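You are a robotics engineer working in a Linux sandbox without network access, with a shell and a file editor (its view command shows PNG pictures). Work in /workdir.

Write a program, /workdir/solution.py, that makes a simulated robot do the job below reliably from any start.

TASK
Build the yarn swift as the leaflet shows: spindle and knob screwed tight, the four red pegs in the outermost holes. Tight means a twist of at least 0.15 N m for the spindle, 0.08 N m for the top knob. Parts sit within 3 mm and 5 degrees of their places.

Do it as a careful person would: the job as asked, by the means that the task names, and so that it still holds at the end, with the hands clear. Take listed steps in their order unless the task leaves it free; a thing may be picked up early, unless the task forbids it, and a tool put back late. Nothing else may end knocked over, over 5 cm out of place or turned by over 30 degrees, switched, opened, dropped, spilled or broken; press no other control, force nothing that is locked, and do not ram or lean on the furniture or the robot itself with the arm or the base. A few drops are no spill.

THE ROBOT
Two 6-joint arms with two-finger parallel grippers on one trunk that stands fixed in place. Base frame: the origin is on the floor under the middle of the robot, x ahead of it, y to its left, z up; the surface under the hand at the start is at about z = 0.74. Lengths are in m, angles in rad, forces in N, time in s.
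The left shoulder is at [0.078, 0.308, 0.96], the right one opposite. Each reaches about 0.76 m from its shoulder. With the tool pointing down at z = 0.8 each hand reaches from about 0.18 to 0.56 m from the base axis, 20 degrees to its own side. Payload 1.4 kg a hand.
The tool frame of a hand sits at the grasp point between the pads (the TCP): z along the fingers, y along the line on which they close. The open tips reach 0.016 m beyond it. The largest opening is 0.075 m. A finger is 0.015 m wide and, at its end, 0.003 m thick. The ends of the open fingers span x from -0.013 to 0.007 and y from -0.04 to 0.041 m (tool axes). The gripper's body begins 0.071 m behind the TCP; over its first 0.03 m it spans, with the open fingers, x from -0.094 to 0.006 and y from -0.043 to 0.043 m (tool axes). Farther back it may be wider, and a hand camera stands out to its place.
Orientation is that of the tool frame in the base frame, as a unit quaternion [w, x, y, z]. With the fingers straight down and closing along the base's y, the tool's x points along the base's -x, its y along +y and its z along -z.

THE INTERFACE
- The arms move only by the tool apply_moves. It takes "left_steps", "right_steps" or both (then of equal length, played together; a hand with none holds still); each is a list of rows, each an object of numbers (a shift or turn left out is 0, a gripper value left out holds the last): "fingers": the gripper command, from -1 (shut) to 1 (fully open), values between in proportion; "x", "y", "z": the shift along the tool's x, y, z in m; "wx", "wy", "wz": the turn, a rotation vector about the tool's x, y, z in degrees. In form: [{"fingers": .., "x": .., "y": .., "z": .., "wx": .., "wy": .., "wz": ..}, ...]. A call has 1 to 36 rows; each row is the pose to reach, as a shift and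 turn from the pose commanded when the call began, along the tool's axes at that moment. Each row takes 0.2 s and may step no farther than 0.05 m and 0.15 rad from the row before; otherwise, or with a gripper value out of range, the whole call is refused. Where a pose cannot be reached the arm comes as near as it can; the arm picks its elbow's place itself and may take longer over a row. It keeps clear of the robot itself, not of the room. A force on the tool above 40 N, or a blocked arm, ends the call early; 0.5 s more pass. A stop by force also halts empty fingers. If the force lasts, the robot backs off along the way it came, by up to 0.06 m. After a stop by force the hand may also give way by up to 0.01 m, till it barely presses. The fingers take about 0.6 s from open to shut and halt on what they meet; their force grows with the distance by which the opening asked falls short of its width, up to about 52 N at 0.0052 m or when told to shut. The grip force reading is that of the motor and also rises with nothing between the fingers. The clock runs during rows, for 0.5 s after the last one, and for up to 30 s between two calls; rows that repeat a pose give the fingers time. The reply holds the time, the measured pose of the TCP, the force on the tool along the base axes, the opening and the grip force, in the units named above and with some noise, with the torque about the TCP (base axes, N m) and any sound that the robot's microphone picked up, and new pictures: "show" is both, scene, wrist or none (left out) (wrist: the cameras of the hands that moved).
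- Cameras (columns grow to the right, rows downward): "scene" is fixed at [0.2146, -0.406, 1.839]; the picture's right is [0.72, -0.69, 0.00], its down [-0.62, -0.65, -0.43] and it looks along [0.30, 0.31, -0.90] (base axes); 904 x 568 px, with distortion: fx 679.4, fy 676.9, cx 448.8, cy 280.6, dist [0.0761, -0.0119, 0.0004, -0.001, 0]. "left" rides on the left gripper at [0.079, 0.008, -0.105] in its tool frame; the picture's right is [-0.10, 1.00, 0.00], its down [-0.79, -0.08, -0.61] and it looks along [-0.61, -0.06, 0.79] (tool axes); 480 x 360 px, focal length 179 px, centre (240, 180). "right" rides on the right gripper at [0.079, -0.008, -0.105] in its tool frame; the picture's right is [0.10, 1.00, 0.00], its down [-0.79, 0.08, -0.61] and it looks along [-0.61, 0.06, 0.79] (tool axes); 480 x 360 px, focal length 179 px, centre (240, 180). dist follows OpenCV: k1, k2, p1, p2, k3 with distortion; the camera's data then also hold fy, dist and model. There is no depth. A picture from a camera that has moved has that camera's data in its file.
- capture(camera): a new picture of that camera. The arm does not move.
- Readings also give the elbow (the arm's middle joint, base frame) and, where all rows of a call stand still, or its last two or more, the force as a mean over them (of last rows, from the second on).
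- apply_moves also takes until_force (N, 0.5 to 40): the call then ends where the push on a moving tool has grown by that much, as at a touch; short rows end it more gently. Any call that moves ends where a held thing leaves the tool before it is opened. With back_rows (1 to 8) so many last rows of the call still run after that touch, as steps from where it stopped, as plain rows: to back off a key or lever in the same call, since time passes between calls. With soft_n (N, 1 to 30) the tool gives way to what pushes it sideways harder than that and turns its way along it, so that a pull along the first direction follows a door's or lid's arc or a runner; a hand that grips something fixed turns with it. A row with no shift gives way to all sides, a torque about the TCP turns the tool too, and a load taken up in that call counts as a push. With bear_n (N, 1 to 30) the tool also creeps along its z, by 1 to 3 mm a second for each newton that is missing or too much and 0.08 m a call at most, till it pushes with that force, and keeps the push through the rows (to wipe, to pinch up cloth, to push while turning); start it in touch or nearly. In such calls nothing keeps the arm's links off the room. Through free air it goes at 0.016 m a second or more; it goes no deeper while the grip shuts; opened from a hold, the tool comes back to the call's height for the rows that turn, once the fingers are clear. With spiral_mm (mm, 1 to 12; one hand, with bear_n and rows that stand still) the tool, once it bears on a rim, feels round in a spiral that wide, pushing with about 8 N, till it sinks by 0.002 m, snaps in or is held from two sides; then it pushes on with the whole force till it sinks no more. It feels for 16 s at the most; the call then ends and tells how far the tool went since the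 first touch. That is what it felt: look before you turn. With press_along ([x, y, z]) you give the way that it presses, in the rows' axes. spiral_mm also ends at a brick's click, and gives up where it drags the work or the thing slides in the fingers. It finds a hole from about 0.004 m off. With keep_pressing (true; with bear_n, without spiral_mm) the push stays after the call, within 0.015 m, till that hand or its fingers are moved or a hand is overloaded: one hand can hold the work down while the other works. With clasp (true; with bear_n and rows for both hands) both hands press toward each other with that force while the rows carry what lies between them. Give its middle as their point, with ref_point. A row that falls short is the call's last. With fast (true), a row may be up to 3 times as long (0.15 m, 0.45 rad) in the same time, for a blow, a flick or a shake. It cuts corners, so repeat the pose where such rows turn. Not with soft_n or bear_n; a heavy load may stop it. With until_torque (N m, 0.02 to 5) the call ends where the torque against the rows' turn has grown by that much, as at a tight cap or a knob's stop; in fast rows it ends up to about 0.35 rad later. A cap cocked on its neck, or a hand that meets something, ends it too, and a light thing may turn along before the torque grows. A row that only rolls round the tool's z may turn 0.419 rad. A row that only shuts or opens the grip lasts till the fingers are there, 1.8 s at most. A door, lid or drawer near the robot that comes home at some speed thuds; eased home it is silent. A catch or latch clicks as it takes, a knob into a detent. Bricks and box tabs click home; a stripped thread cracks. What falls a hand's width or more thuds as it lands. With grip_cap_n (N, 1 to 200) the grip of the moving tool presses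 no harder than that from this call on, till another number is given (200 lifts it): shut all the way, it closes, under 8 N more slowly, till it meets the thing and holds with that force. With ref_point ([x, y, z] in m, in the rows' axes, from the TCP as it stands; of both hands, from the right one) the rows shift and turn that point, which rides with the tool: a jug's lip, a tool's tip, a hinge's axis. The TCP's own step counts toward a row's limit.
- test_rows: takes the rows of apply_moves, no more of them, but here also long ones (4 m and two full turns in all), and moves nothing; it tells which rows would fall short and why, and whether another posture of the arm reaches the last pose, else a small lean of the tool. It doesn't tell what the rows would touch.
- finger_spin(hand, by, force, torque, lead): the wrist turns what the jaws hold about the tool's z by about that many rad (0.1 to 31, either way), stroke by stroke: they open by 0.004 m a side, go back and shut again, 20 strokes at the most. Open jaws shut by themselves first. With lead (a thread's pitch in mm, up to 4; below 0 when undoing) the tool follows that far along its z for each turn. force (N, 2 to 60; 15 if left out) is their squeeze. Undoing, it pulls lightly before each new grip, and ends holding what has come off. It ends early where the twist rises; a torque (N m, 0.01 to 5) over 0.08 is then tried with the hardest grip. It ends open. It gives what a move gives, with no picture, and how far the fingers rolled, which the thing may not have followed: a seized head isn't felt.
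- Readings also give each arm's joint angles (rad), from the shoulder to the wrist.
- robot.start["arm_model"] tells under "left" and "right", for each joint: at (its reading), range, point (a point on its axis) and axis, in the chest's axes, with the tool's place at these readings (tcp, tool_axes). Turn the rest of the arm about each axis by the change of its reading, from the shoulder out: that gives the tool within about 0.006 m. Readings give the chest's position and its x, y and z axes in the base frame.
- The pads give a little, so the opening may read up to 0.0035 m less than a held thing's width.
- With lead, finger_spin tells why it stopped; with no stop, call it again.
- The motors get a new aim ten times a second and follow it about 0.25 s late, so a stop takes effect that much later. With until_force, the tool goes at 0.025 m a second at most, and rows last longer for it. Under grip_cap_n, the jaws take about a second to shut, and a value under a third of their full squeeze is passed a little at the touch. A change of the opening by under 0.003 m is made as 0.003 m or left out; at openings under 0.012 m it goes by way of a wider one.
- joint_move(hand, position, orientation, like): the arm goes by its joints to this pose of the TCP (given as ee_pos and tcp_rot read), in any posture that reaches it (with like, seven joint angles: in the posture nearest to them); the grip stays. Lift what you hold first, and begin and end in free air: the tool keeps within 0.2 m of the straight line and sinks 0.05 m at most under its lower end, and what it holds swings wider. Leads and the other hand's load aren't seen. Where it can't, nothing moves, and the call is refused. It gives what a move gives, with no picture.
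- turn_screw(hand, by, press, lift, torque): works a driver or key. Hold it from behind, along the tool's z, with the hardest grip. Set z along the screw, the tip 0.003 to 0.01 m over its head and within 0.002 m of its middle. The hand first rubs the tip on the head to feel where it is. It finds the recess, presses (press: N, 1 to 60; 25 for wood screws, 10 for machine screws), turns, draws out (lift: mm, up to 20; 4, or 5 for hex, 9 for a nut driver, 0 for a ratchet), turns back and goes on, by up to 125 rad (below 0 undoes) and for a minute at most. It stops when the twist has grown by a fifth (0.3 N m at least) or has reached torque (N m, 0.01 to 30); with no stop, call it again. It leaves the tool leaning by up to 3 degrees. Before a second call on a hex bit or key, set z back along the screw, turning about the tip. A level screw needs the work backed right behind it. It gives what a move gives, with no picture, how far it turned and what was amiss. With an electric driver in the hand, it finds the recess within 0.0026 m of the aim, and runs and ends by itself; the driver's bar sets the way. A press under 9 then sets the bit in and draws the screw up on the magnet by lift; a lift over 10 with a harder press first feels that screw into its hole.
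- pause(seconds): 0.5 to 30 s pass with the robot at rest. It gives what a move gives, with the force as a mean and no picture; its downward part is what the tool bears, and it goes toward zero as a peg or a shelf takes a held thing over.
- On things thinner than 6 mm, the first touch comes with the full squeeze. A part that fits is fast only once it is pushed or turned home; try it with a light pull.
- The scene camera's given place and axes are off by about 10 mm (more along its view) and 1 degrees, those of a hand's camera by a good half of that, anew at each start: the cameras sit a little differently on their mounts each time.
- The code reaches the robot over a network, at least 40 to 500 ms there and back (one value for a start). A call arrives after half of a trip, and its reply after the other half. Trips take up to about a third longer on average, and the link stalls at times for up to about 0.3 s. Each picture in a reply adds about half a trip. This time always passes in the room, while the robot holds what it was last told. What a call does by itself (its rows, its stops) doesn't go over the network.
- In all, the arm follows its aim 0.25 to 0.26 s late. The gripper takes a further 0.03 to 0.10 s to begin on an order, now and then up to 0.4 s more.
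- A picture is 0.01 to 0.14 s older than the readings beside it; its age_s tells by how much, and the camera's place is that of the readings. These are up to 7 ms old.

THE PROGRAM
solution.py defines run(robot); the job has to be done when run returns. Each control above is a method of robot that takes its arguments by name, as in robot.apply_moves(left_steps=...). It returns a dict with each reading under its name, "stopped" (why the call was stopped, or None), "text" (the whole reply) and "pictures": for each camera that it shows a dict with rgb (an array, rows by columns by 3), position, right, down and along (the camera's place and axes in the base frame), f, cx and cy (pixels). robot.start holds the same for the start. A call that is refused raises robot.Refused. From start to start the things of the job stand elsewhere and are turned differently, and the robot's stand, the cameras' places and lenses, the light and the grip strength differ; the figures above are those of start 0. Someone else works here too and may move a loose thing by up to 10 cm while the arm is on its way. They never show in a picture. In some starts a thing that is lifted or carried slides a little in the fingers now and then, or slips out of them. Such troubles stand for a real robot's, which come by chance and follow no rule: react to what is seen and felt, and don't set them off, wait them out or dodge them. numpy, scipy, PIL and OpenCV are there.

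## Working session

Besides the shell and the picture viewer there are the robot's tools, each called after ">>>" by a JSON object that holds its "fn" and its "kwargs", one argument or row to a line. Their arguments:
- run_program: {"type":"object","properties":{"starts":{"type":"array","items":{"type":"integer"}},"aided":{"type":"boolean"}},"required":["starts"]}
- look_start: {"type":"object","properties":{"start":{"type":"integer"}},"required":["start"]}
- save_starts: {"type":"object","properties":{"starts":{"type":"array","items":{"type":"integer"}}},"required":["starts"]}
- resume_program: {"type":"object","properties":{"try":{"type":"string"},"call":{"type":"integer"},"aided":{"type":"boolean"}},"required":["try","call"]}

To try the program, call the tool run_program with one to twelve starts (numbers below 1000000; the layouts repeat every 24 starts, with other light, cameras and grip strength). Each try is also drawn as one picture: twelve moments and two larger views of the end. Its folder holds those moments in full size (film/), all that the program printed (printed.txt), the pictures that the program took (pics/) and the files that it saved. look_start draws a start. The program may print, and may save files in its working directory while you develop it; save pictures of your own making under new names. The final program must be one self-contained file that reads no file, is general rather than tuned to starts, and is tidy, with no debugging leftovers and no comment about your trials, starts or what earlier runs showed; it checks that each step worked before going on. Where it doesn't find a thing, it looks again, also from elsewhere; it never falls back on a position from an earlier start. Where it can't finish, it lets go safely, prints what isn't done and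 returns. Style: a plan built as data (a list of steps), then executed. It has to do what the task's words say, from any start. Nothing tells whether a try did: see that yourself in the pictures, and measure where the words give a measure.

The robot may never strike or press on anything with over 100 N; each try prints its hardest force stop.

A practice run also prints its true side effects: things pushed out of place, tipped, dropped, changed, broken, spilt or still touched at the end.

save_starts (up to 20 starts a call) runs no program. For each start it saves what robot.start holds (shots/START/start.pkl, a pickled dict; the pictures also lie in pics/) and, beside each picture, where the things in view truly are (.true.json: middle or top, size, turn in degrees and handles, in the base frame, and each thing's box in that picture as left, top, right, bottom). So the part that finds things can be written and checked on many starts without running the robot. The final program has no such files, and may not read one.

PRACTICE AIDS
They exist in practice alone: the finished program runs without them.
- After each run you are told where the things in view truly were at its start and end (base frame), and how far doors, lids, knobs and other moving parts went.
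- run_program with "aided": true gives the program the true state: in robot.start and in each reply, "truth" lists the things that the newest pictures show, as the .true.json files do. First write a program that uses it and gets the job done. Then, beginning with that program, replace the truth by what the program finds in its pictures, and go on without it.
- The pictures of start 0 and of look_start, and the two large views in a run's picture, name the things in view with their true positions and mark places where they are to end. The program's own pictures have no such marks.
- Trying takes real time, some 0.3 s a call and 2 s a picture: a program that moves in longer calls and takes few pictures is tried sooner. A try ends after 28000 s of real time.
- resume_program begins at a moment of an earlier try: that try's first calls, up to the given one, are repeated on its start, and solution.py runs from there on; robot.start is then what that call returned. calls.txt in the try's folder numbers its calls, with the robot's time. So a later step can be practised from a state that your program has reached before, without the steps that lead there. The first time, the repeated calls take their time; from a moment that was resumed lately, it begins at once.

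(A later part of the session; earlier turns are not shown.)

```bash
cd /workdir; cat src/d_*.py src/e_*.py
```

```text
# ---------------------------------------------------------------------------------------------
# Hands
# ---------------------------------------------------------------------------------------------

WIDEST = 0.075
FRICTION = np.array([4, 11, 7, 5, 5, 5]) * 1e-3     # how far each joint trails its command
STIFFNESS = np.array([80, 80, 80, 10, 10, 10])      # N m for each radian by which it trails
ROW = ("x", "y", "z", "wx", "wy", "wz")


def eased(count):
    """Shares of a way that begins and ends slowly."""
    shares = np.arange(1, count + 1) / count
    return shares * shares * (3 - 2 * shares)


def raised(pose, height):
    return flat(z=height) @ pose


def line(start, end, shares):
    turn = twist(inv(start) @ end)[3:]
    return np.array([frame(start[:3, 3] + share * (end - start)[:3, 3],
                           start[:3, :3] @ cv2.Rodrigues(share * turn)[0]) for share in shares])


class Hand:
    """An arm with its gripper and camera. Poses are true ones, as far as the world estimate knows."""

    def __init__(self, robot, world, side):
        self.robot, self.world, self.side = robot, world, side
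        sign = SIDES[side]
        along = unit(np.array([-0.6084, -0.06 * sign, 0.7913]))
        down = unit(np.cross(along, [-0.0977 * sign, 0.9952, 0]))
        mount = frame((0.0795, 0.0075 * sign, -0.105), np.c_[np.cross(down, along), down, along])
        self.stand = world.add(Node("stand", world.trunk, flat(0.011, 0, -0.004)), spread(10, 5, 4, 0.4, 0.4, 0.1))
        self.tool = world.add(Tool(side, self.stand, self.reading(robot.start)), np.r_[Tool.OFFSETS, Tool.WOBBLE])
        self.camera = world.add(Node("camera", self.tool, mount, CAMERA), spread(6, 6, 6, 0.35, 0.35, 0.35))
        self.fingers = {sign: world.add(Node("finger", self.tool, np.eye(4), FINGERS[sign])) for sign in FINGERS}
        self.aim = self.command = self.tool.angles
        self.friction, self.trim = FRICTION, np.zeros(6)
        self.held = self.source = None     # the part in the fingers, and the tool's pose where it was taken
        self.read(robot.start)

    @property
    def pose(self):
        return self.tool.world()

    def reading(self, reply):
        w, *xyz = reply[f"{self.side}_tcp_rot"]
        return backward(self.side, frame(reply[f"{self.side}_ee_pos"], Rotation.from_quat([*xyz, w]).as_matrix()))

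    def read(self, reply):
        self.world.move(self.tool, self.reading(reply))
        self.opening = reply[f"{self.side}_gripper_width"]
        self.wrench = np.r_[reply[f"{self.side}_force"], reply[f"{self.side}_wrist_torque"]]
        self.snapshot = reply["pictures"].get(self.side)
        for sign, node in self.fingers.items():
            node.pose = flat(y=sign * self.opening / 2)

    def angles(self, poses):
        """The joint readings at which the tool truly has these poses."""
        return backward(self.side, inv(self.stand.world()) @ poses) - self.tool.offsets()

    def pose_at(self, angles):
        return self.stand.world() @ forward(self.side, angles + self.tool.offsets())[0]

    def cloud(self, opening):
        """Points on the hand in the tool's axes, with the fingers this far apart."""
        fingers = [shape.cloud + (0, sign * opening / 2, 0) for sign, shape in FINGERS.items()]
        return np.vstack([*fingers, PALM.cloud, apply(self.camera.pose, CAMERA.cloud)])

    def reaches(self, poses, opening, spare):
        """Which poses leave the joints so much to spare and keep the hand off the robot's trunk."""
        angles = self.angles(poses)
        fine, cloud = slack(angles) > spare, self.cloud(opening)
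        for index in np.argwhere(fine & (apply(inv(self.stand.world()), poses[..., :3, 3])[..., 0] < 0.34)):
            x, y, z = apply(forward(self.side, angles[tuple(index)])[0], cloud).T
            in_stand, in_shoulder = (x < 0.17) & (z < 0.87), (np.hypot(x - 0.06, abs(y) - 0.3) < 0.09) & (z < 1.03)
            fine[tuple(index)] = not (in_stand | in_shoulder).any()
        return fine

    def bias(self, point, force, torque=(0, 0, 0)):
        """How far the joints must be told beyond where they are to exert a wrench at a point."""
        screws = adjoint(self.stand.world()) @ self.tool.screws
        return np.r_[force, np.cross(point, force) + torque] @ screws / STIFFNESS

    def send(self, commands, opening=None, **options):
        """Plays joint commands as rows, with as many rows between them as the step limits ask for."""
        path, turn = [self.command], 0.28 if options.get("fast") else 0.14
        for command in commands:
            step = twist(inv(forward(self.side, path[-1])[0]) @ forward(self.side, command)[0])
            count = 1 + int(max(np.linalg.norm(step[:3]) / 0.045, np.linalg.norm(step[3:]) / turn))
            path += list(np.linspace(path[-1], command, count + 1)[1:])
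        path = np.clip(path[1:], LOWEST - [0, 0, 0.08, 0, 0, 0], HIGHEST - 0.003)
        grip = {} if opening is None else {"fingers": float(np.clip(2 * opening / WIDEST - 1, -1, 1))}
        for chunk in np.array_split(path, 1 + (len(path) - 1) // 36):
            origin = inv(forward(self.side, self.command)[0])
            steps = [twist(origin @ forward(self.side, angles)[0]) / np.repeat([1, DEG], 3) for angles in chunk]
            rows = [dict(zip(ROW, step.tolist()), **grip) for step in steps]
            reply = self.robot.apply_moves(**{f"{self.side}_steps": rows}, **options)
            self.command = chunk[-1]
            self.read(reply)
            if reply["stopped"] or "out of reach" in reply["text"]:
                self.anchor()
                if self.held and "left the tool" in reply["text"]:
                    part, self.held = self.held, None
                    raise Lost(part)
                raise Trouble(f"the {self.side} arm was stopped: {reply['stopped'] or 'out of reach'}")

    def anchor(self):
        """Sets the command to where the arm is, after a stop has left it unknown."""
        self.aim = self.command = np.clip(self.tool.angles, LOWEST + 0.01, HIGHEST - 0.01)
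        pose = forward(self.side, self.command)[0]
        orientation = np.roll(Rotation.from_matrix(pose[:3, :3]).as_quat(), 1).tolist()
        with suppress(self.robot.Refused):
            self.read(self.robot.joint_move(hand=self.side, position=pose[:3, 3].tolist(), orientation=orientation))

    def follow(self, path, bias=None, **options):
        """Goes through joint angles, leading each joint by its friction in the way that it has to go.

        A bias presses on something. Without one the way is free, and what is left over improves the lead.
        """
        if slack(path[-1]) < -0.01:
            raise Trouble(f"the {self.side} arm does not reach far enough")
        at, commands = self.tool.angles, []
        load = self.bias(self.held.world()[:3, 3], self.held.kind.weight * UP) if self.held else 0
        for angles in path:
            way = np.tanh((angles - at) / 0.001)
            commands.append(angles + self.friction * way + self.trim + load + (0 if bias is None else bias))
            at = angles - np.clip(angles - at, -0.001, 0.001)
        self.aim = path[-1]
        self.send(commands + commands[-1:], **options)
        if bias is None:
            miss = np.clip(self.aim - self.tool.angles, -0.01, 0.01)
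            self.trim = np.clip(self.trim + 0.5 * miss, -0.02, 0.02)
            self.friction = np.clip(self.friction + 0.3 * miss * way, FRICTION / 2, FRICTION * 2)

    def glide(self, pose, speed=0.1, **options):
        """Goes straight to a pose."""
        way = twist(inv(self.pose) @ pose)
        count = 2 + int(max(np.linalg.norm(way[:3]) / speed, np.linalg.norm(way[3:]) / (5 * speed)) / 0.2)
        self.follow(self.angles(line(self.pose, pose, eased(count))), **options)

    def land(self, pose, before=(), **options):
        """Comes down on a pose from just above it, where the joints' friction is best known."""
        path = [raised(way, 8 * MM) for way in before]
        path += [raised(pose, height * MM) for height in (6, 8, 8, 6, 3.5, 1.2, 0)]
        self.follow(self.angles(np.array(path)), **options)

    def relax(self):
        """Stops pressing on what the hand touches."""
        self.follow([self.tool.angles], 0)

    def grip(self, opening, **options):
        self.send([self.command] * 2, opening, **options)

    def picture(self):
        data, self.snapshot = self.snapshot, None
        return Picture(data or self.robot.capture(camera=self.side)["pictures"][self.side])

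# ---------------------------------------------------------------------------------------------
# Planning
# ---------------------------------------------------------------------------------------------

LEANS = np.arange(0, 41, 5) * DEG
ROLLS = np.array([0, 5, -5, 10, -10, 15, -15]) * DEG
STROKE_STEP = 7 * DEG
SAG = 0.01      # the extra room under a carried part, in case it slides in the fingers


class Terrain:
    """The height of the things on the table, each widened by a margin."""
    CELL, CORNER, SIZE = 0.002, np.array([-0.5, -0.85]), np.array([500, 850])

    def __init__(self, world, margin, without=()):
        solids = KEEP_OUT.solids + [apply(world.trunk.world(), TRUNK.cloud)]
        solids += [apply(node.world(), solid) for node in world.bodies() for solid in node.shape.solids
                   if node.under(world.board) and not any(map(node.under, without))]
        heights = np.full(self.SIZE, -BOARD_THICKNESS, np.float32)
        for solid in sorted(solids, key=lambda points: points[:, 2].max()):
            cv2.fillConvexPoly(heights, cv2.convexHull(self.cells(solid)[:, ::-1].copy()), float(solid[:, 2].max()))
        size = 2 * round(margin / self.CELL) + 1
        self.heights = cv2.dilate(heights, cv2.getStructuringElement(cv2.MORPH_ELLIPSE, (size, size)))

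    @classmethod
    def for_travel(cls, world):
        """A wide berth for everything, and for what is not found yet, wherever it may be."""
        terrain, unfound = cls(world, 0.012), [node for node in world.nodes if node.kind and not node.found()]
        tops = [apply(node.world(), node.shape.cloud)[:, 2].max() for node in unfound]
        terrain.heights = np.maximum(terrain.heights, max(tops, default=-1) - 0.01)
        return terrain

    def cells(self, points):
        return np.clip(np.round((points[..., :2] - self.CORNER) / self.CELL), 0, self.SIZE - 1).astype(np.int32)

    def clearance(self, poses, cloud):
        """How high the lowest point of a cloud is over the terrain, for each of its poses."""
        points = cloud @ np.swapaxes(poses[..., :3, :3], -1, -2) + poses[..., None, :3, 3]
        cells = self.cells(points)
        return (points[..., 2] - self.heights[cells[..., 0], cells[..., 1]]).min(-1)


def outward(hand, point):
    """The heading from a hand's shoulder to a point."""
    x, y, _ = point - apply(hand.stand.world(), shoulder(hand.side))
    return np.arctan2(y, x)


def leaning_out(hand, pose):
    """The joint angles for a pose, with the tool leaned outward as far as its reach asks for."""
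    heading = rz(outward(hand, pose[:3, 3]))
    angles = hand.angles(np.array([frame(pose[:3, 3], heading @ ry(-lean) @ heading.T @ pose[:3, :3])
                                   for lean in np.arange(0, 45, 1.5) * DEG]))
    return angles[np.argmax(np.minimum(slack(angles), 0.035))]


def within_reach(hand, pose):
    return hand.pose_at(leaning_out(hand, pose))


def way_to(hand, goal):
    """Joint angles that lead a hand and its load up, across and down to a pose, as low as is safe."""
    terrain, start, cloud = Terrain.for_travel(hand.world), hand.pose, hand.cloud(max(hand.opening, 0.06))
    if hand.held:
        load = apply(inv(start) @ raised(hand.held.world(), -SAG), hand.held.shape.cloud)
        cloud = np.vstack([hand.cloud(hand.opening), load])
    for height in np.arange(min(start[2, 3], goal[2, 3]), 0.32, 0.012):
        tops = [raised(pose, max(height - pose[2, 3], 0)) for pose in (start, goal)]
        up, over = (leaning_out(hand, pose) for pose in tops)
        across = up + np.outer(eased(3 + int(abs(over - up).max() / 0.075)), over - up)
        if terrain.clearance(np.array([hand.pose_at(angles) for angles in [up, *across]]), cloud).min() > 0.012:
            break
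    else:
        raise Trouble(f"the {hand.side} hand has no free way")
    rise, fall = ([leaning_out(hand, pose) for pose in line(a, b, eased(3 + int(abs(b - a)[2, 3] / 0.02)))]
                  if abs(b - a)[2, 3] > MM else [] for a, b in ((start, tops[0]), (tops[1], goal)))
    return [*rise, *across, *fall]


def vantages(hand, point, distances, turns):
    """Poses from which a hand's camera sees a point in front of the fingers, the easiest first."""
    sights = [np.array([-np.sin(0.35), 0, np.cos(0.35)]) * distance + hand.camera.pose[:3, 3] for distance in distances]
    axes = [pointing(outward(hand, point) + turn * DEG, lean * DEG) for turn in turns for lean in range(-5, 50, 5)]
    poses = np.array([frame(point - rotation @ sight, rotation) for sight in sights for rotation in axes])
    free = Terrain.for_travel(hand.world).clearance(poses, hand.cloud(WIDEST)) > 0.02
    return poses[free & hand.reaches(poses, WIDEST, 0.06)]


def side_vantage(hand, busy, point):
    """The pose, clear of the busy hand, from which a hand best sees how far a point is from the busy one's camera."""
    aside = rz(outward(busy, point) + SIDES[hand.side] * np.pi / 2)[:, 0]
    border = max((apply(busy.pose, busy.cloud(busy.opening)) @ aside).max(), point @ aside + 0.05) + 0.04
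    depth = unit(point - busy.camera.world()[:3, 3])

    def merit(pose):
        ray = point - apply(pose, hand.camera.pose[:3, 3])
        return np.linalg.norm(np.cross(ray, depth)) / (ray @ ray)

    def clear(pose):
        way = map(hand.pose_at, np.linspace(hand.tool.angles, hand.angles(pose), 12)[1:])
        wrists = (np.linalg.norm(apply(passed - busy.pose, -DOWN @ WRIST_TO_TOOL)) for passed in way)
        return (apply(pose, hand.cloud(WIDEST)) @ aside).min() > border and min(wrists) > 0.21

    poses = vantages(hand, point, np.arange(0.2, 0.45, 0.04), (0, 20, -20, 40, -40))
    return next(filter(clear, sorted(poses, key=merit, reverse=True)), None)


def holding(grip, lean, offset=0, roll=0):
    """The tool's pose in the frame of a part that it holds. A roll lasts only till the fingers close."""
    height = grip.tips + 16 * np.cos(lean) + 6 * np.sin(lean)
    waist = max(grip.waist, grip.tips + 6 * np.sin(lean) + 2)
    pivot = frame(np.array([offset, 0, waist + abs(np.sin(roll)) * grip.opening / MM / 2]) * MM, rx(roll))
    return pivot @ frame(np.array([-np.tan(lean), 0, 1]) * (height - waist) * MM, pointing(0, lean))


def astride(angle):
    """The tool's pose in the frame of a lying peg that it holds at an angle to its axis, just clear of the board."""
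    back = 16 + (5.5 * abs(np.cos(angle)) - 6.8) / abs(np.sin(angle))
    return frame(56 * MM * UP, pointing(0, angle)) @ flat(z=-back * MM)


# The first of these holds lets a fallen peg be stood up; the others serve to lay it where that one can be taken.
ASTRIDE = np.array([astride(angle * DEG) for angle in (55, 70, 90, 105, 120, 135, -45, -60, -75, -90, -110)])


def turns(kind):
    """The turns about its own z that leave a part the same."""
    return np.array([flat(yaw=yaw * DEG) for yaw in range(0, 360, 10 if kind.round else 180)])


class Room:
    """Rates tool poses by how freely a hand stands there and at some height over them."""

    def __init__(self, world, without=()):
        self.tight, self.wide = (Terrain(world, margin, without) for margin in (0.003, 0.009))

    def strain(self, hand, poses, opening, rise):
        fine, cloud = hand.reaches(poses, opening, 0.04), hand.cloud(opening)
        near, strain = poses[fine], np.full(fine.shape, np.inf)
        angles = hand.angles(np.stack([near, raised(near, rise)]))
        spare = slack(angles).min(0)
        strain[fine] = (0.25 * angles[0, :, 5] ** 2 + 0.05 / np.maximum(spare, 0.04)
                        + (self.wide.clearance(near, cloud[cloud[:, 2] < -0.05]) < 0.008)
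                        + np.where((spare > 0.04) & (self.tight.clearance(near, cloud) > -2.5 * MM), 0, np.inf))
        return strain


class Holds:
    """For each hand and each way to hold a part at a pose: the easiest tool pose, and how hard that is."""

    def __init__(self, hands, kind, pose, room, rise, rolls=(0,), only=None):
        ways = list(product(LEANS, kind.grip.offsets))
        holds = np.array([[holding(kind.grip, *way, roll) for roll in rolls] for way in ways])
        costs = [(lean / (40 * DEG)) ** 2 + (offset / 100) ** 2 + 0.15 * (offset < 0) for lean, offset in ways]
        awkward = np.add.outer(costs, np.repeat(np.square(rolls) / (7 * DEG) ** 2, len(turns(kind))))
        if only is not None:
            holds, awkward = only.reshape(-1, 1, 4, 4), 0
        poses = (pose @ turns(kind) @ holds[:, :, None]).reshape(len(holds), -1, 4, 4)
        strains = np.array([awkward + room.strain(hand, poses, kind.grip.opening, rise) for hand in hands])
        self.hands, self.strain = hands, strains.min(2)
        self.poses = poses[np.arange(len(holds)), strains.argmin(2)]


class Carry:
    """The easiest way for one hand to take a part at one place and put it at another."""

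    def __init__(self, start, goal):
        strains = start.strain + goal.strain
        best = np.unravel_index(strains.argmin(), strains.shape)
        self.strain, self.hand = strains[best], start.hands[best[0]]
        self.take, self.put = start.poses[best], goal.poses[best]


def free_places(world, part, near):
    """Poses on the board where a part can lie with room around it, the nearest to a point first."""
    grid = product(np.arange(-0.14, 0.15, 0.04), np.arange(-0.33, 0.34, 0.03))
    spots = sorted(grid, key=lambda spot: np.hypot(*(spot - near[:2])))
    ways = product(spots, [0] if part.kind.disc else [0, np.pi / 2], part.kind.rests)
    poses, cloud = np.array([flat(*spot, 0, yaw) @ rest for spot, yaw, rest in ways]), part.shape.cloud
    free = Terrain(world, 0.022, [part]).clearance(poses, cloud) > -MM
    places = [pose for pose in poses[free] if (abs(apply(pose, cloud)[:, :2]) < (BOARD_X, BOARD_Y)).all()]
    return places if part.kind.topples else places[:14]


def route(hands, part, goal, hover):
    """The carry that takes a part to its goal, or else to a place where it can be gripped anew; and that place."""
    world, kind = hands[0].world, part.kind
    room, holders = Room(world, [part]), [hand for hand in hands if hand.held is part]
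    first, hold = (holders, inv(part.pose)) if holders else (hands, ASTRIDE if part.fallen() else None)
    start = Holds(first, kind, part.world(), room, 0.03, (0,) if kind.round else ROLLS, hold)
    finish = Holds(first, kind, goal, room, hover + 0.015, only=hold)
    if holders:
        start.strain[:] = 0
    if hold is ASTRIDE:
        finish.strain[:, 1:] = np.inf
    regrip = ASTRIDE[0] if kind.topples else None
    end = Holds(hands, kind, goal, room, hover + 0.015, only=regrip)
    carry, stop = Carry(start, finish), None
    strain = carry.strain
    for place in free_places(world, part, goal[:3, 3] * 0.6 + part.world()[:3, 3] * 0.4) if strain > 4 else ():
        there = Carry(start, Holds(first, kind, place, room, 0.03, only=hold))
        onward = Carry(Holds(hands, kind, place, room, 0.03, only=regrip), end)
        if there.strain + onward.strain < strain:
            carry, stop, strain = there, place, there.strain + onward.strain
    if np.isinf(strain):
        raise Trouble(f"no hand can bring the {part.name} to its place")
    return carry, stop


def longest_stroke(hands, grip, pose, terrain):
    """The hand that can turn a round part at pose the farthest, and its clockwise sweep in the part's frame."""
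    best = None, []
    for lean, hand in product(LEANS, hands):
        heading = outward(hand, pose[:3, 3]) - yaw_of(pose)
        holds = np.array([flat(yaw=heading + step * STROKE_STEP) for step in range(14, -15, -1)]) @ holding(grip, lean)
        free = hand.reaches(pose @ holds, grip.opening, 0.04)
        free &= terrain.clearance(pose @ holds, hand.cloud(grip.opening)) > 0
        for run in np.split(np.arange(len(free)), np.flatnonzero(np.diff(free)) + 1):
            if free[run[0]] and len(run) > len(best[1]) + 1:
                best = hand, holds[run]
    if best[0] is None:
        raise Trouble("no hand has room to turn")
    return best
```

```bash
cd /workdir; cat src/f_*.py
```

```text
# ---------------------------------------------------------------------------------------------
# Looking and finding
# ---------------------------------------------------------------------------------------------

PEGS = [f"peg {number}" for number in (1, 2, 3, 4)]
ARMS = ("lower arm", "upper arm")
TWINS = {"studded foot": "cross foot", "cross foot": "studded foot", "lower arm": "upper arm", "upper arm": "lower arm"}
SEATS = {"spindle": HOLDERS["spindle holder"][0], "washer": raised(HOLDERS["washer pin"][0], 9 * MM),
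         **dict(zip(PEGS, PEG_SEATS))}
# What the left hand looks at first, from how far and turned how; the right one mirrors it.
OVERVIEWS = [(0, 0.29, 0.33, 0), (0.06, 0.2, 0.26, 35), (-0.04, 0.04, 0.26, -35)]
LOOKOUTS = np.array([(0.0, 0.0), (0.06, -0.2), (-0.08, 0.0), (0.09, 0.26), (0.07, -0.36), (-0.1, -0.25),
                     (0.13, -0.08), (-0.1, 0.2), (0.12, 0.08), (-0.06, -0.4)])


@dataclass(frozen=True)
class Joint:
    """Where a part belongs."""
    part: Node
    base: Node
    seat: np.ndarray        # its pose in the base's frame
    hover: float            # the height over the seat at which it is lined up
    near: float = 1.5 * MM  # the height over the seat under which it counts as on
    tip: float = 0          # the height over the seat at which it meets the tip of a thread, if it goes on one

    def goal(self):
        """The seat, turned about its z as near to the part's present heading as the part's shape allows."""
        return turned_like(self.base.world() @ self.seat, self.part)

    def misfit(self):
        """The shift and the turn from the seat to the part, in the board's axes."""
        goal, pose = self.goal(), self.part.world()
        return twist(frame((pose - goal)[:3, 3], pose[:3, :3] @ goal[:3, :3].T))

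    def aside(self):
        return self.misfit()[:3] * [1, 1, 0]

    def over(self, height, shift=0):
        """The tool's pose that holds the part at some height over the seat."""
        return frame(height * UP + shift) @ self.goal() @ inv(self.part.pose)


def turned_like(goal, part):
    turn = yaw_of(inv(goal) @ part.world())
    return goal @ flat(yaw=turn if part.kind.round else turn - wrap(turn, np.pi))


def look_alikes(pose):
    """The poses of an arm in which some of its holes lie where they do in this one."""
    return [pose @ flat(count * HOLE_PITCH) for count in range(-2, 3)]


class Bench:
    """The two hands and the parts, and the ways to find the parts and to keep them in sight."""

    def __init__(self, robot):
        self.world = World()
        self.hands = [Hand(robot, self.world, side) for side in ("right", "left")]
        kinds = {name: kind for name, kind in KINDS.items() if name != "peg"} | dict.fromkeys(PEGS, KINDS["peg"])
        self.parts = {name: self.world.add(Node(name, self.world.board, np.eye(4), kind=kind), np.zeros(6))
                      for name, kind in kinds.items()}
        self.joints, self.homes = {}, {}    # where each part belongs, and where it was taken from
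        self.loose = {part for name, part in self.parts.items() if name not in SEATS}   # what may stand anywhere
        for part in self.parts.values():
            part.known = False

    def calibrate(self, hand, picture):
        """Finds out how the camera sits on the hand, from the fingers that it shows."""
        fingers = list(hand.fingers.values())
        self.world.cov, _ = self.world.adjust(picture, hand.camera, fingers, self.world.cov, (24, 12, 5, 3))

    def rest(self, part, pose, shift=4, turn=3):
        """Notes that a part rests on the board, to within so many mm and degrees."""
        world = self.world
        world.reset(part, world.board, pose, np.zeros(6))
        world.cov = world.widened(world.cov, part, doubt(shift, shift, 0.03, 0.02, 0.02, turn, pose=pose))
        part.stray = doubt(6, 6, 0, 0, 0, 4, pose=pose)

    def lose(self, part):
        """Notes that a part has to be looked for. If the arms sit on it, they may have swung, too."""
        self.loose.add(part)
        if not part.under(self.world.board):
            self.rest(part, self.world.lying(*part.world()[:2, 3], yaw_of(part.world())))
        for node in (part, self.parts["lower arm"]):
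            node.known = node.known and not node.under(part)

    def missing(self):
        return [part for part in self.parts.values() if not part.known]

    def in_holder(self, picture, camera, part):
        if part.name not in SEATS:
            return False
        world, seat = self.world, SEATS[part.name]
        _, seen = world.try_at(picture, camera, part, world.board, seat, doubt(1.5, 1.5, 0.5, 0.3, 0.3, 0))
        if seen.convincing(part.kind):
            world.reset(part, world.board, seat, spread(0.7, 0.7, 0.1, 1.5, 1.5, 0))
            part.stray = None
        return part.known

    def on_base(self, picture, camera, part):
        """Looks for a part where it has been brought to: on its seat, or caught on the way there."""
        joint = self.joints.get(part.name)
        if not joint or not joint.base.found():
            return False
        if part.name == "lower arm":
            poses = [joint.seat @ flat(yaw=yaw) for yaw in np.arange(0, 360, 6) * DEG]
        else:
            poses = [raised(joint.seat, height) for height in np.arange(0, joint.hover, 8 * MM)]
        pose, seen = self.world.best_of(picture, camera, part, joint.base, poses, doubt(1, 1, 3, 1, 1, 3))
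        if seen.convincing(part.kind) and seen.count >= 35:
            self.world.reset(part, joint.base, pose, spread(0.5, 0.5, 1, 1, 1, 1))
            part.stray = doubt(1, 1, 3, 1, 1, 8)
        return part.known

    def on_board(self, picture, camera, part):
        """Looks for a part that rests anywhere in a picture."""
        world, kind, found = self.world, part.kind, []
        loaded = any(other.parent is part for other in self.parts.values())
        guesses = world.candidates(picture, camera, part) if part in self.loose and kind.material != STEEL else []
        if loaded:
            guesses += [part.pose @ flat(yaw=yaw) for yaw in np.arange(-40, 50, 10) * DEG]
        for guess, rest in product(guesses, kind.rests):
            cov = doubt(5, 5, 1.5, 0.7, 0.7, 0 if kind.disc else 3, pose=rest)
            pose, seen = world.try_at(picture, camera, part, world.board, guess @ rest, cov)
            if seen.share > 0.6 and kind.material == PINE:
                pose, seen = world.best_of(picture, camera, part, world.board, look_alikes(pose), cov)
            test = self.is_peg if kind.topples else self.is_bar
            if seen.convincing(kind) and (kind.disc or loaded or test(picture, camera, part, pose, seen)):
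                outline = pose @ inv(rest)
                found.append((seen.merit, world.lying(*outline[:2, 3], yaw_of(outline)) @ rest))
        if found:
            self.rest(part, max(found, key=lambda entry: entry[0])[1])
        return part.known

    def is_peg(self, picture, camera, part, pose, seen):
        """Whether a fallen peg shows well, and better than it would end for end."""
        flipped, cov = pose @ frame(part.kind.length * MM * UP, rx(np.pi)), doubt(2, 2, 1, 0.7, 0.7, 2, pose=pose)
        _, other = self.world.try_at(picture, camera, part, self.world.board, flipped, cov)
        return seen.count >= 45 and seen.share > max(other.share + 0.1, 0.75)

    def is_bar(self, picture, camera, part, pose, seen):
        """Whether enough of a bar shows, and its middle looks like its own rather than its twin's."""
        kind, world, cov = part.kind, self.world, doubt(0.3, 0.3, 0.3, 0.1, 0.1, 0.1)
        if seen.share < 0.75 or seen.marks.share < 0.6 or np.ptp(seen.edges.along) < 0.6 * kind.length * MM:
            return False
        own, other = (world.try_at(picture, camera, part, world.board, pose, cov, shape)[1]
                      for shape in (kind.shape, KINDS[TWINS[part.name]].shape))
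        own, other = (sighting[abs(sighting.edges.along) < (kind.width / 2 + 4) * MM] for sighting in (own, other))
        return own.count >= 15 and own.share > max(other.share + 0.2, 0.7)

    def look(self, hand, *focus):
        """Corrects the estimate with a new picture from a hand."""
        self.picture = hand.picture()
        self.sighting = self.world.observe(self.picture, hand.camera, focus)

    def seen(self, part):
        return self.world.of(self.sighting, part)

    def other(self, hand):
        return self.hands[1 - self.hands.index(hand)]

    def park(self, hand):
        pose = frame((0.26, 0.46 * SIDES[hand.side], 0.97), pointing(0.6 * SIDES[hand.side], 0.1))
        angles = backward(hand.side, pose)
        if abs(angles - hand.tool.angles).max() > 0.05:
            hand.follow(way_to(hand, hand.pose_at(angles)))

    def travel(self, hand, pose, opening=None):
        """Takes a hand over everything to a pose, with the other hand out of its way."""
        self.park(self.other(hand))
        hand.follow(way_to(hand, pose), opening=opening, show="wrist")

    def view(self, hand, point, distance=0.3, turn=0):
        """Moves a hand so that its camera sees a point well; returns False where it cannot."""
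        poses = vantages(hand, point, distance + np.array([0, 0.04, 0.08]), (turn, 0, 35, -35))
        if len(poses):
            self.travel(hand, poses[0], None if hand.held else WIDEST)
        return len(poses) > 0

    def regard(self, part):
        """Brings the camera that gets the nearest to a part over it; returns its hand."""
        point = part.world()[:3, 3]
        for hand in self.hands[::1 if apply(inv(self.world.trunk.world()), point)[1] < 0 else -1]:
            if self.view(hand, point, 0.2):
                return hand
        raise Trouble(f"no camera gets a view of the {part.name}")

    def search(self, hand):
        """Looks for all the parts that are not known in a new picture."""
        self.look(hand)
        for part in self.missing():
            if any(where(self.picture, hand.camera, part) for where in (self.in_holder, self.on_base, self.on_board)):
                TRACE("found", part.name, part.parent.name, part.world()[:3, 3] * 1e3)
                self.world.cov, _ = self.world.adjust(self.picture, hand.camera, [part], self.world.cov, (3,))

    def survey(self):
        """Finds out how the cameras sit and where the board is, and then finds all the parts."""
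        for hand in self.hands:
            picture = hand.picture()
            self.calibrate(hand, picture)
            if hand is self.hands[0]:
                self.world.register(picture, hand.camera)
        for hand in self.hands:
            sign, oriented = SIDES[hand.side], False
            for x, y, distance, turn in OVERVIEWS:
                if self.view(hand, np.array([x, y * sign, 0]), distance, turn * sign):
                    oriented = oriented or self.world.register(hand.picture(), hand.camera)
                    if oriented:
                        self.search(hand)
            if not oriented:
                raise Trouble(f"the {hand.side} camera does not find the board")
        self.find()

    def find(self, near=None):
        """Looks over the board from one place after another till all the parts are known."""
        spots = LOOKOUTS if near is None else [near, *sorted(LOOKOUTS, key=lambda spot: np.hypot(*(spot - near)))]
        for turn in (0, 50, -50):
            for spot in spots:
                hand = self.hands[int(apply(inv(self.world.trunk.world()), np.r_[spot, 0])[1] > 0)]
                if self.missing() and self.view(hand, np.r_[spot, 0], 0.26, turn):
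                    self.search(hand)
            self.loose.update(self.missing())
        if self.missing():
            raise Trouble("not found: " + ", ".join(part.name for part in self.missing()))
```

```bash
cd /workdir; cat src/g_*.py
```

```text
# ---------------------------------------------------------------------------------------------
# Handling
# ---------------------------------------------------------------------------------------------

# Ways for a part on its way down, from the height that it has got to.
DESCENT = np.outer([-2, -5, -8, -10], UP) * MM
PECK = np.outer([2, 3.5, 3.5, 2, 0, -2, -4, -6], UP) * MM
RUB = np.array([rz(4 * phase) @ (4 * np.sin(phase), 0, -3) for phase in np.linspace(0, np.pi, 21)]) * MM
EMPTY = 4 * MM      # fingers that shut farther than this hold nothing


def pinch(part):
    """The middle of the grip on a held part, in the part's frame, with its y along the fingers' closing line."""
    across = part.pose[1, :3]
    heading = np.arctan2(-across[0], across[1])
    if part.kind.round:
        return flat(z=part.kind.grip.waist * MM, yaw=heading)
    return flat(inv(part.pose)[0, 3], 0, part.kind.grip.waist * MM, heading - wrap(heading, np.pi))


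def squared(part):
    """The pose in the tool that a part takes when the fingers close on it."""
    middle = part.pose @ pinch(part)
    turn = cv2.Rodrigues(np.cross(middle[:3, 1], (0, 1, 0)))[0]
    return frame(middle[:3, 3] * [1, 0, 1], turn @ middle[:3, :3]) @ inv(pinch(part))


def wavering(part, along, down, swing):
    """The covariance of a held part that may shift by so many mm and swing by so many degrees between the fingers."""
    axes = adjoint(pinch(part))
    return axes @ doubt(along, 0, down, 0, swing, 0) @ axes.T


def slides(part):
    """The poses in the tool that a held part may come to by sliding down and swinging between the fingers."""
    down, grip = -part.parent.world()[2, :3] * [1, 0, 1], pinch(part)
    return [frame(down * way * MM) @ squared(part) @ grip @ frame(rotation=ry(swing * DEG)) @ inv(grip)
            for way, swing in product((0, 8, 16, 24), [0] if part.kind.round else [0, -12, 12])]


class Handling(Bench):
    """Takes parts, carries them and sets them down."""

    def expect(self, *nodes):
        """Checks that the last picture shows these parts about where they are thought to be."""
        for node in nodes:
            if node.kind and self.seen(node).missing(node.kind):
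                raise Lost(node)

    def sight(self, hand, part, *others):
        """Looks at a part and at what it goes with; whatever of them is not in the fingers has to show."""
        self.look(hand, *others, part)
        self.expect(*[node for node in (part, *others) if node is not hand.held])

    def review(self, hand, *others):
        """Looks at a part that has been carried: it may have slid or swung in the fingers on the way."""
        part = hand.held
        part.stray = wavering(part, 1.2, 5, 8)
        self.look(hand, *others, part)
        if min(self.seen(part).share, self.seen(part).marks.share) < 0.6:
            self.reconsider(hand, part, slides(part), part.stray)
        self.expect(part, *others)

    def reconsider(self, hand, part, poses, cov):
        """Moves the estimate of a part to one of some other poses, if that suits the last picture much better."""
        world, picture = self.world, self.picture
        _, now = world.try_at(picture, hand.camera, part, part.parent, part.pose, cov / 100)
        pose, best = world.best_of(picture, hand.camera, part, part.parent, poses, cov)
        apart = abs(apply(pose, part.shape.corners) - apply(part.pose, part.shape.corners)).max() > 5 * MM
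        better = best.convincing(part.kind) and best.merit > now.merit + 20 + 0.7 * now.marks.count
        if better and (apart or now.missing(part.kind)):
            TRACE("RECONSIDERED", part.name, twist(inv(part.pose) @ pose), now.merit, best.merit)
            steady, part.steady, part.pose = part.steady, False, pose
            world.cov = world.widened(world.cov, part, cov / 4)
            self.sighting = world.observe(picture, hand.camera, [part])
            part.steady = steady

    def reach(self, hand, part, hold, grip):
        """Brings the open fingers round a part from above, to the pose hold in its frame."""
        top = part.shape.cloud[:, 2].max() - grip.tips * MM
        self.travel(hand, raised(part.world() @ hold, top + 0.05), grip.opening)
        self.sight(hand, part)
        if part.name in ARMS and part.parent is self.world.board:
            self.reconsider(hand, part, look_alikes(part.pose), doubt(5, 2, 0.5, 0.2, 0.2, 1))
        hand.glide(within_reach(hand, raised(part.world() @ hold, top + 0.008)), 0.06, show="wrist")
        self.sight(hand, part)
        hand.glide(part.world() @ hold, np.clip(2 * top, 0.015, 0.06), show="wrist")
        self.sight(hand, part)

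    def shut(self, hand, part, hold, grip):
        """Corrects the pose of the fingers round a part and closes them on it."""
        for _ in range(3):
            miss = (hand.pose - part.world() @ hold)[:3, 3]
            if np.hypot(*miss[:2]) < 2 * MM and abs(miss[2]) < np.clip(grip.tips, 1.2, 2.2) * MM:
                break
            hand.land(part.world() @ hold)
        hand.grip(0)
        if not grip.fits(hand.opening):
            raise Trouble(f"the fingers did not close on the {part.name}")

    def take(self, hand, part, pose):
        """Grips a part, which centres it between the fingers, and lifts it a little."""
        world, hold = self.world, inv(part.world()) @ pose
        self.reach(hand, part, hold, part.kind.grip)
        self.shut(hand, part, hold, part.kind.grip)
        if part.parent is world.board:
            self.homes[part], hand.source = part.pose, hand.pose
        world.reparent(part, hand.tool)
        part.pose = squared(part)
        hand.held, axes = part, adjoint(pinch(part))
        world.cov = world.widened(world.cov, part, axes @ doubt(0.4, 0.7, 0.7, 1, 1, 1) @ axes.T)
        hand.glide(raised(hand.pose, 0.025), 0.06, show="wrist")
        self.review(hand)
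        part.steady = part.kind.round

    def witness(self, hand, joint):
        """Measures the held part anew with both cameras, as one alone hardly tells how far away it is."""
        part, other = joint.part, self.other(hand)
        pose, stray = side_vantage(other, hand, part.world()[:3, 3]), part.stray
        if pose is not None:
            if np.linalg.norm((pose - other.pose)[:3, 3]) > 0.05:
                with suppress(Trouble):
                    other.follow(way_to(other, pose), opening=WIDEST, show="wrist")
            self.world.cov, part.steady = self.world.widened(self.world.cov, part, stray / 4), False
            self.look(other, joint.base, part)
            part.stray = None
        self.sight(hand, part, joint.base)
        part.stray, part.steady = stray, part.kind.round
        TRACE("witness", joint.misfit())

    def poise(self, hand, joint, height):
        """Brings the held part to rest at some height over its seat."""
        for _ in range(4):
            hand.glide(joint.over(height), 0.06, show="wrist")
            self.sight(hand, joint.part, joint.base)
            if np.linalg.norm(joint.aside()) < 2 * MM and np.linalg.norm(joint.misfit()[3:]) < DEG:
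                break

    def gauge(self, hand, joint):
        """Rests the held part off-centre on the tip of its thread; returns the height that it has there.

        If that is not as expected, the part hangs lower or higher in the fingers than the pictures have told.
        """
        part = joint.part
        beside, height = 6.5 * MM * hand.pose[:3, 1] * [1, 1, 0], np.inf
        hand.glide(joint.over(joint.hover + 6 * MM, beside), 0.06)
        while height - joint.misfit()[2] > 2 * MM:
            height = joint.misfit()[2]
            if height < -joint.tip:
                raise Lost(part)
            hand.follow(hand.angles(np.array([joint.over(height + z, beside) for z in DESCENT[:, 2]])), 0)
            TRACE("G%.1f" % (joint.misfit()[2] * 1e3))
        part.stray = wavering(part, 2, 0, 3)
        if abs(joint.misfit()[2] - joint.tip) > 2.5 * MM:
            part.pose = part.pose @ flat(z=joint.tip - joint.misfit()[2])
            TRACE("REGAUGED")
        self.sight(hand, part, joint.base)
        height = joint.misfit()[2]
        TRACE("gauged", joint.misfit())
        hand.glide(raised(hand.pose, 6 * MM), 0.06)
        return height

    def sink(self, hand, joint):
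        """Lowers the held part onto its seat. Wherever it catches, it is set down anew and rubbed about."""
        drift, stalls = np.zeros(3), 0
        joint.part.stray = wavering(joint.part, 1.2, 5, 3 if joint.part.kind.round else 8)
        near = self.gauge(hand, joint) - 2.7 * MM if joint.tip else joint.near
        ahead = unit(np.cross(hand.pose[:3, 1], UP)) * bool(joint.tip)

        def gap():
            """How far the part, or else the fingertips, can still go down."""
            tips = apply(hand.pose, hand.cloud(hand.opening))[:, 2].min()
            return min(joint.misfit()[2], tips - apply(joint.goal(), joint.part.shape.cloud)[:, 2].min() - MM)

        self.poise(hand, joint, joint.hover)
        for _ in range(100):
            if stalls > 30 or joint.tip and gap() < near - 5.5 * MM:
                break
            if gap() < near + 3.5 * MM * (stalls > 1 and not joint.tip):
                return
            height = joint.misfit()[2]
            probe = rz(2.4 * stalls)[0] * 0.4 * MM * np.sqrt(np.clip(stalls - 2, 0, 14))
            probe += 1.5 * (probe @ ahead) * ahead
            way = DESCENT if not stalls else RUB if stalls % 3 == 0 else PECK
            poses = [joint.over(max(height + z, -6 * MM), (x, y, 0) + probe - drift) for x, y, z in way]
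            hand.follow(hand.angles(np.array(poses)), 0)
            TRACE("D" if way is DESCENT else "R" if way is RUB else "P")
            stalls = 0 if abs(joint.misfit()[2] - height) > 2.5 * MM else stalls + 1
            if stalls % 12 == 7:
                self.witness(hand, joint)
            elif stalls % 3 == 1 or gap() < near:
                self.sight(hand, joint.part, joint.base)
            if stalls:
                drift = np.clip(drift + max(1 / (stalls + 1), 0.2) * (joint.aside() - probe), -3 * MM, 3 * MM)
            TRACE("%.1f(%.1f,%.1f)" % (gap() * 1e3, *joint.aside()[:2] * 1e3))
        raise Trouble(f"the {joint.part.name} does not go home")

    def plunge(self, hand, joint):
        """Lines the held peg up with its hole and pushes it in.

        The arm dips under the peg either way, but the peg gets deep under its seat only if it is in the hole.
        """
        for attempt in range(18):
            if attempt % 3 == 0:
                joint.part.stray = wavering(joint.part, 1.2, 5, 8)
                self.witness(hand, joint)
                joint.part.stray = None
                self.poise(hand, joint, joint.hover + 3 * MM)
            for _ in range(6):
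                hand.land(joint.over(joint.hover))
                TRACE("(%.1f,%.1f,%.1f)" % tuple(joint.misfit()[:3] * 1e3))
                if np.linalg.norm(joint.aside()) < 0.6 * MM:
                    break
            height, depth = joint.misfit()[2], -4 * MM
            for _ in range(4):
                hand.follow(hand.angles(np.array([joint.over(z) for z in np.arange(depth, height, 2.5 * MM)[::-1]])), 0)
                height, before = joint.misfit()[2], height
                TRACE("plunge %.1f %.1fN" % (height * 1e3, hand.wrench[2]))
                if height < -6.5 * MM:
                    hand.glide(joint.over(0), 0.03)
                    return
                if before - height < 2 * MM:
                    break
                depth = max(height - 8 * MM, depth - 4.5 * MM)
            hand.glide(joint.over(joint.hover + 5 * MM), 0.06, show="wrist")
            self.world.loosen(self.parts["lower arm"], spread(0.3, 0.3, 0, 0.1, 0.1, 1))
            self.sight(hand, joint.part, joint.base)
        raise Trouble(f"the {joint.part.name} does not go home")

    def release(self, hand, base):
        """Takes the strain off the held part, leaves it on base and backs off to where the fingers are over it."""
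        part = hand.held
        hand.relax()
        self.world.reparent(part, base)
        hand.held = None
        self.withdraw(hand, part, part.kind.grip)

    def withdraw(self, hand, part, grip):
        hand.grip(grip.opening)
        top = part.shape.cloud[:, 2].max() - grip.tips * MM
        hand.glide(within_reach(hand, raised(hand.pose, top + 0.015)), 0.06, show="wrist")

    def seated(self, hand, joint):
        """Checks that a part is on its seat; if so, it is taken to be there from now on."""
        part, base, world = joint.part, joint.base, self.world
        goal, tilt = inv(base.world()) @ joint.goal(), 4 if part.kind.material == BRASS else 1
        world.reset(part, base, raised(goal, joint.near / 2), spread(0.6, 0.6, 2.5, tilt, tilt, 2))
        part.stray = doubt(2, 2, 4, 1, 1, 3)
        self.sight(hand, part, base)
        miss = joint.misfit()
        TRACE("left", miss, self.seen(part).count, round(self.seen(part).share, 2))
        if np.hypot(*miss[:2]) > 2.5 * MM or miss[2] > joint.near + 0.7 * MM:
            return False
        if part.kind.material == STEEL and self.seen(part).share < 0.45:
            return False
        height = miss[2] if joint.near > 5 * MM else 0
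        sigmas = spread(0.3, 0.3, 0.1 + 0.1 * abs(height) / MM, 0.1, 0.1, 1)
        world.reset(part, base, goal @ flat(z=height, yaw=miss[5]), sigmas)
        part.stray = doubt(0, 0, 0, 0, 0, 8) if part.name == "lower arm" else None
        part.play = None if part.kind.round else spread(0.05, 0.05, 0, 0.02, 0.02, 0.4)
        return True

    def place(self, hand, put, joint):
        """Carries the held part to its seat, where the tool has the pose put, and leaves it there."""
        part, base = joint.part, joint.base
        self.travel(hand, within_reach(hand, raised(put, joint.hover + 0.012 + SAG)))
        self.review(hand, base)
        (self.plunge if part.name in PEGS and base.kind else self.sink)(hand, joint)
        self.release(hand, base)
        if base is self.world.board:
            self.rest(part, joint.seat, 2, 1)
        elif not self.seated(hand, joint):
            raise Trouble(f"the {part.name} does not sit right")

    def bring(self, joint):
        """Takes a part to its seat, by way of a free place on the board if it needs another grip."""
        part = joint.part
        brought = part.parent is joint.base and joint.misfit()[2] < joint.near + 3 * MM
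        if brought and self.seated(self.regard(part), joint):
            return
        for _ in range(4):
            carry, stop = route(self.hands, part, joint.base.world() @ joint.seat, joint.hover)
            TRACE("carry", carry.hand.side, round(carry.strain, 2), stop is not None and stop[:2, 3] * 1e3)
            if carry.hand.held is not part:
                self.take(carry.hand, part, carry.take)
            if stop is None:
                self.place(carry.hand, carry.put, joint)
                return
            self.place(carry.hand, carry.put, Joint(part, self.world.board, stop, 0.008))
        raise Trouble(f"no hand can bring the {part.name} to its place")

    def restore(self, part):
        """Brings a part back to its seat if it has been found off it; tells whether it had to."""
        joint = self.joints[part]
        if joint.part.parent is joint.base:
            return False
        self.bring(joint)
        return True

    def set_down(self, hand):
        """Puts the held part back where it was taken, by feel if it cannot be done by sight."""
        part, board = hand.held, self.world.board
        try:
            self.place(hand, hand.source, Joint(part, board, self.homes[part], 0.02))
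        except Trouble:
            if hand.held:
                self.travel(hand, within_reach(hand, raised(hand.source, 0.04)))
                hand.glide(hand.source, 0.03, bias=0)
                self.release(hand, board)
        self.lose(part)

    def clear(self, hand):
        """Lifts a hand off the work, with what it still holds."""
        if hand.held and hand.opening < EMPTY:
            self.lose(hand.held)
            hand.held = None
        if not hand.held:
            hand.grip(min(hand.opening + PLAY, WIDEST))
        if hand.pose[2, 3] < 0.17:
            hand.glide(within_reach(hand, raised(hand.pose, 0.06)), 0.06)

    def recover(self, trouble, afresh):
        """Gets the hands clear after some trouble, and finds again what has been lost.

        A held part is kept, unless it is to be taken afresh, is not seen or is in the way of a search.
        """
        lost = trouble.part if isinstance(trouble, Lost) else None
        if lost and lost not in [hand.held for hand in self.hands]:
            self.lose(lost)
        for hand in self.hands:
            self.clear(hand)
        for hand in self.hands:
            if hand.held and self.missing():
                self.search(hand)
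            if hand.held and (afresh or hand.held is lost or self.missing()):
                self.set_down(hand)
        if self.missing():
            self.find(self.missing()[0].world()[:2, 3])
```

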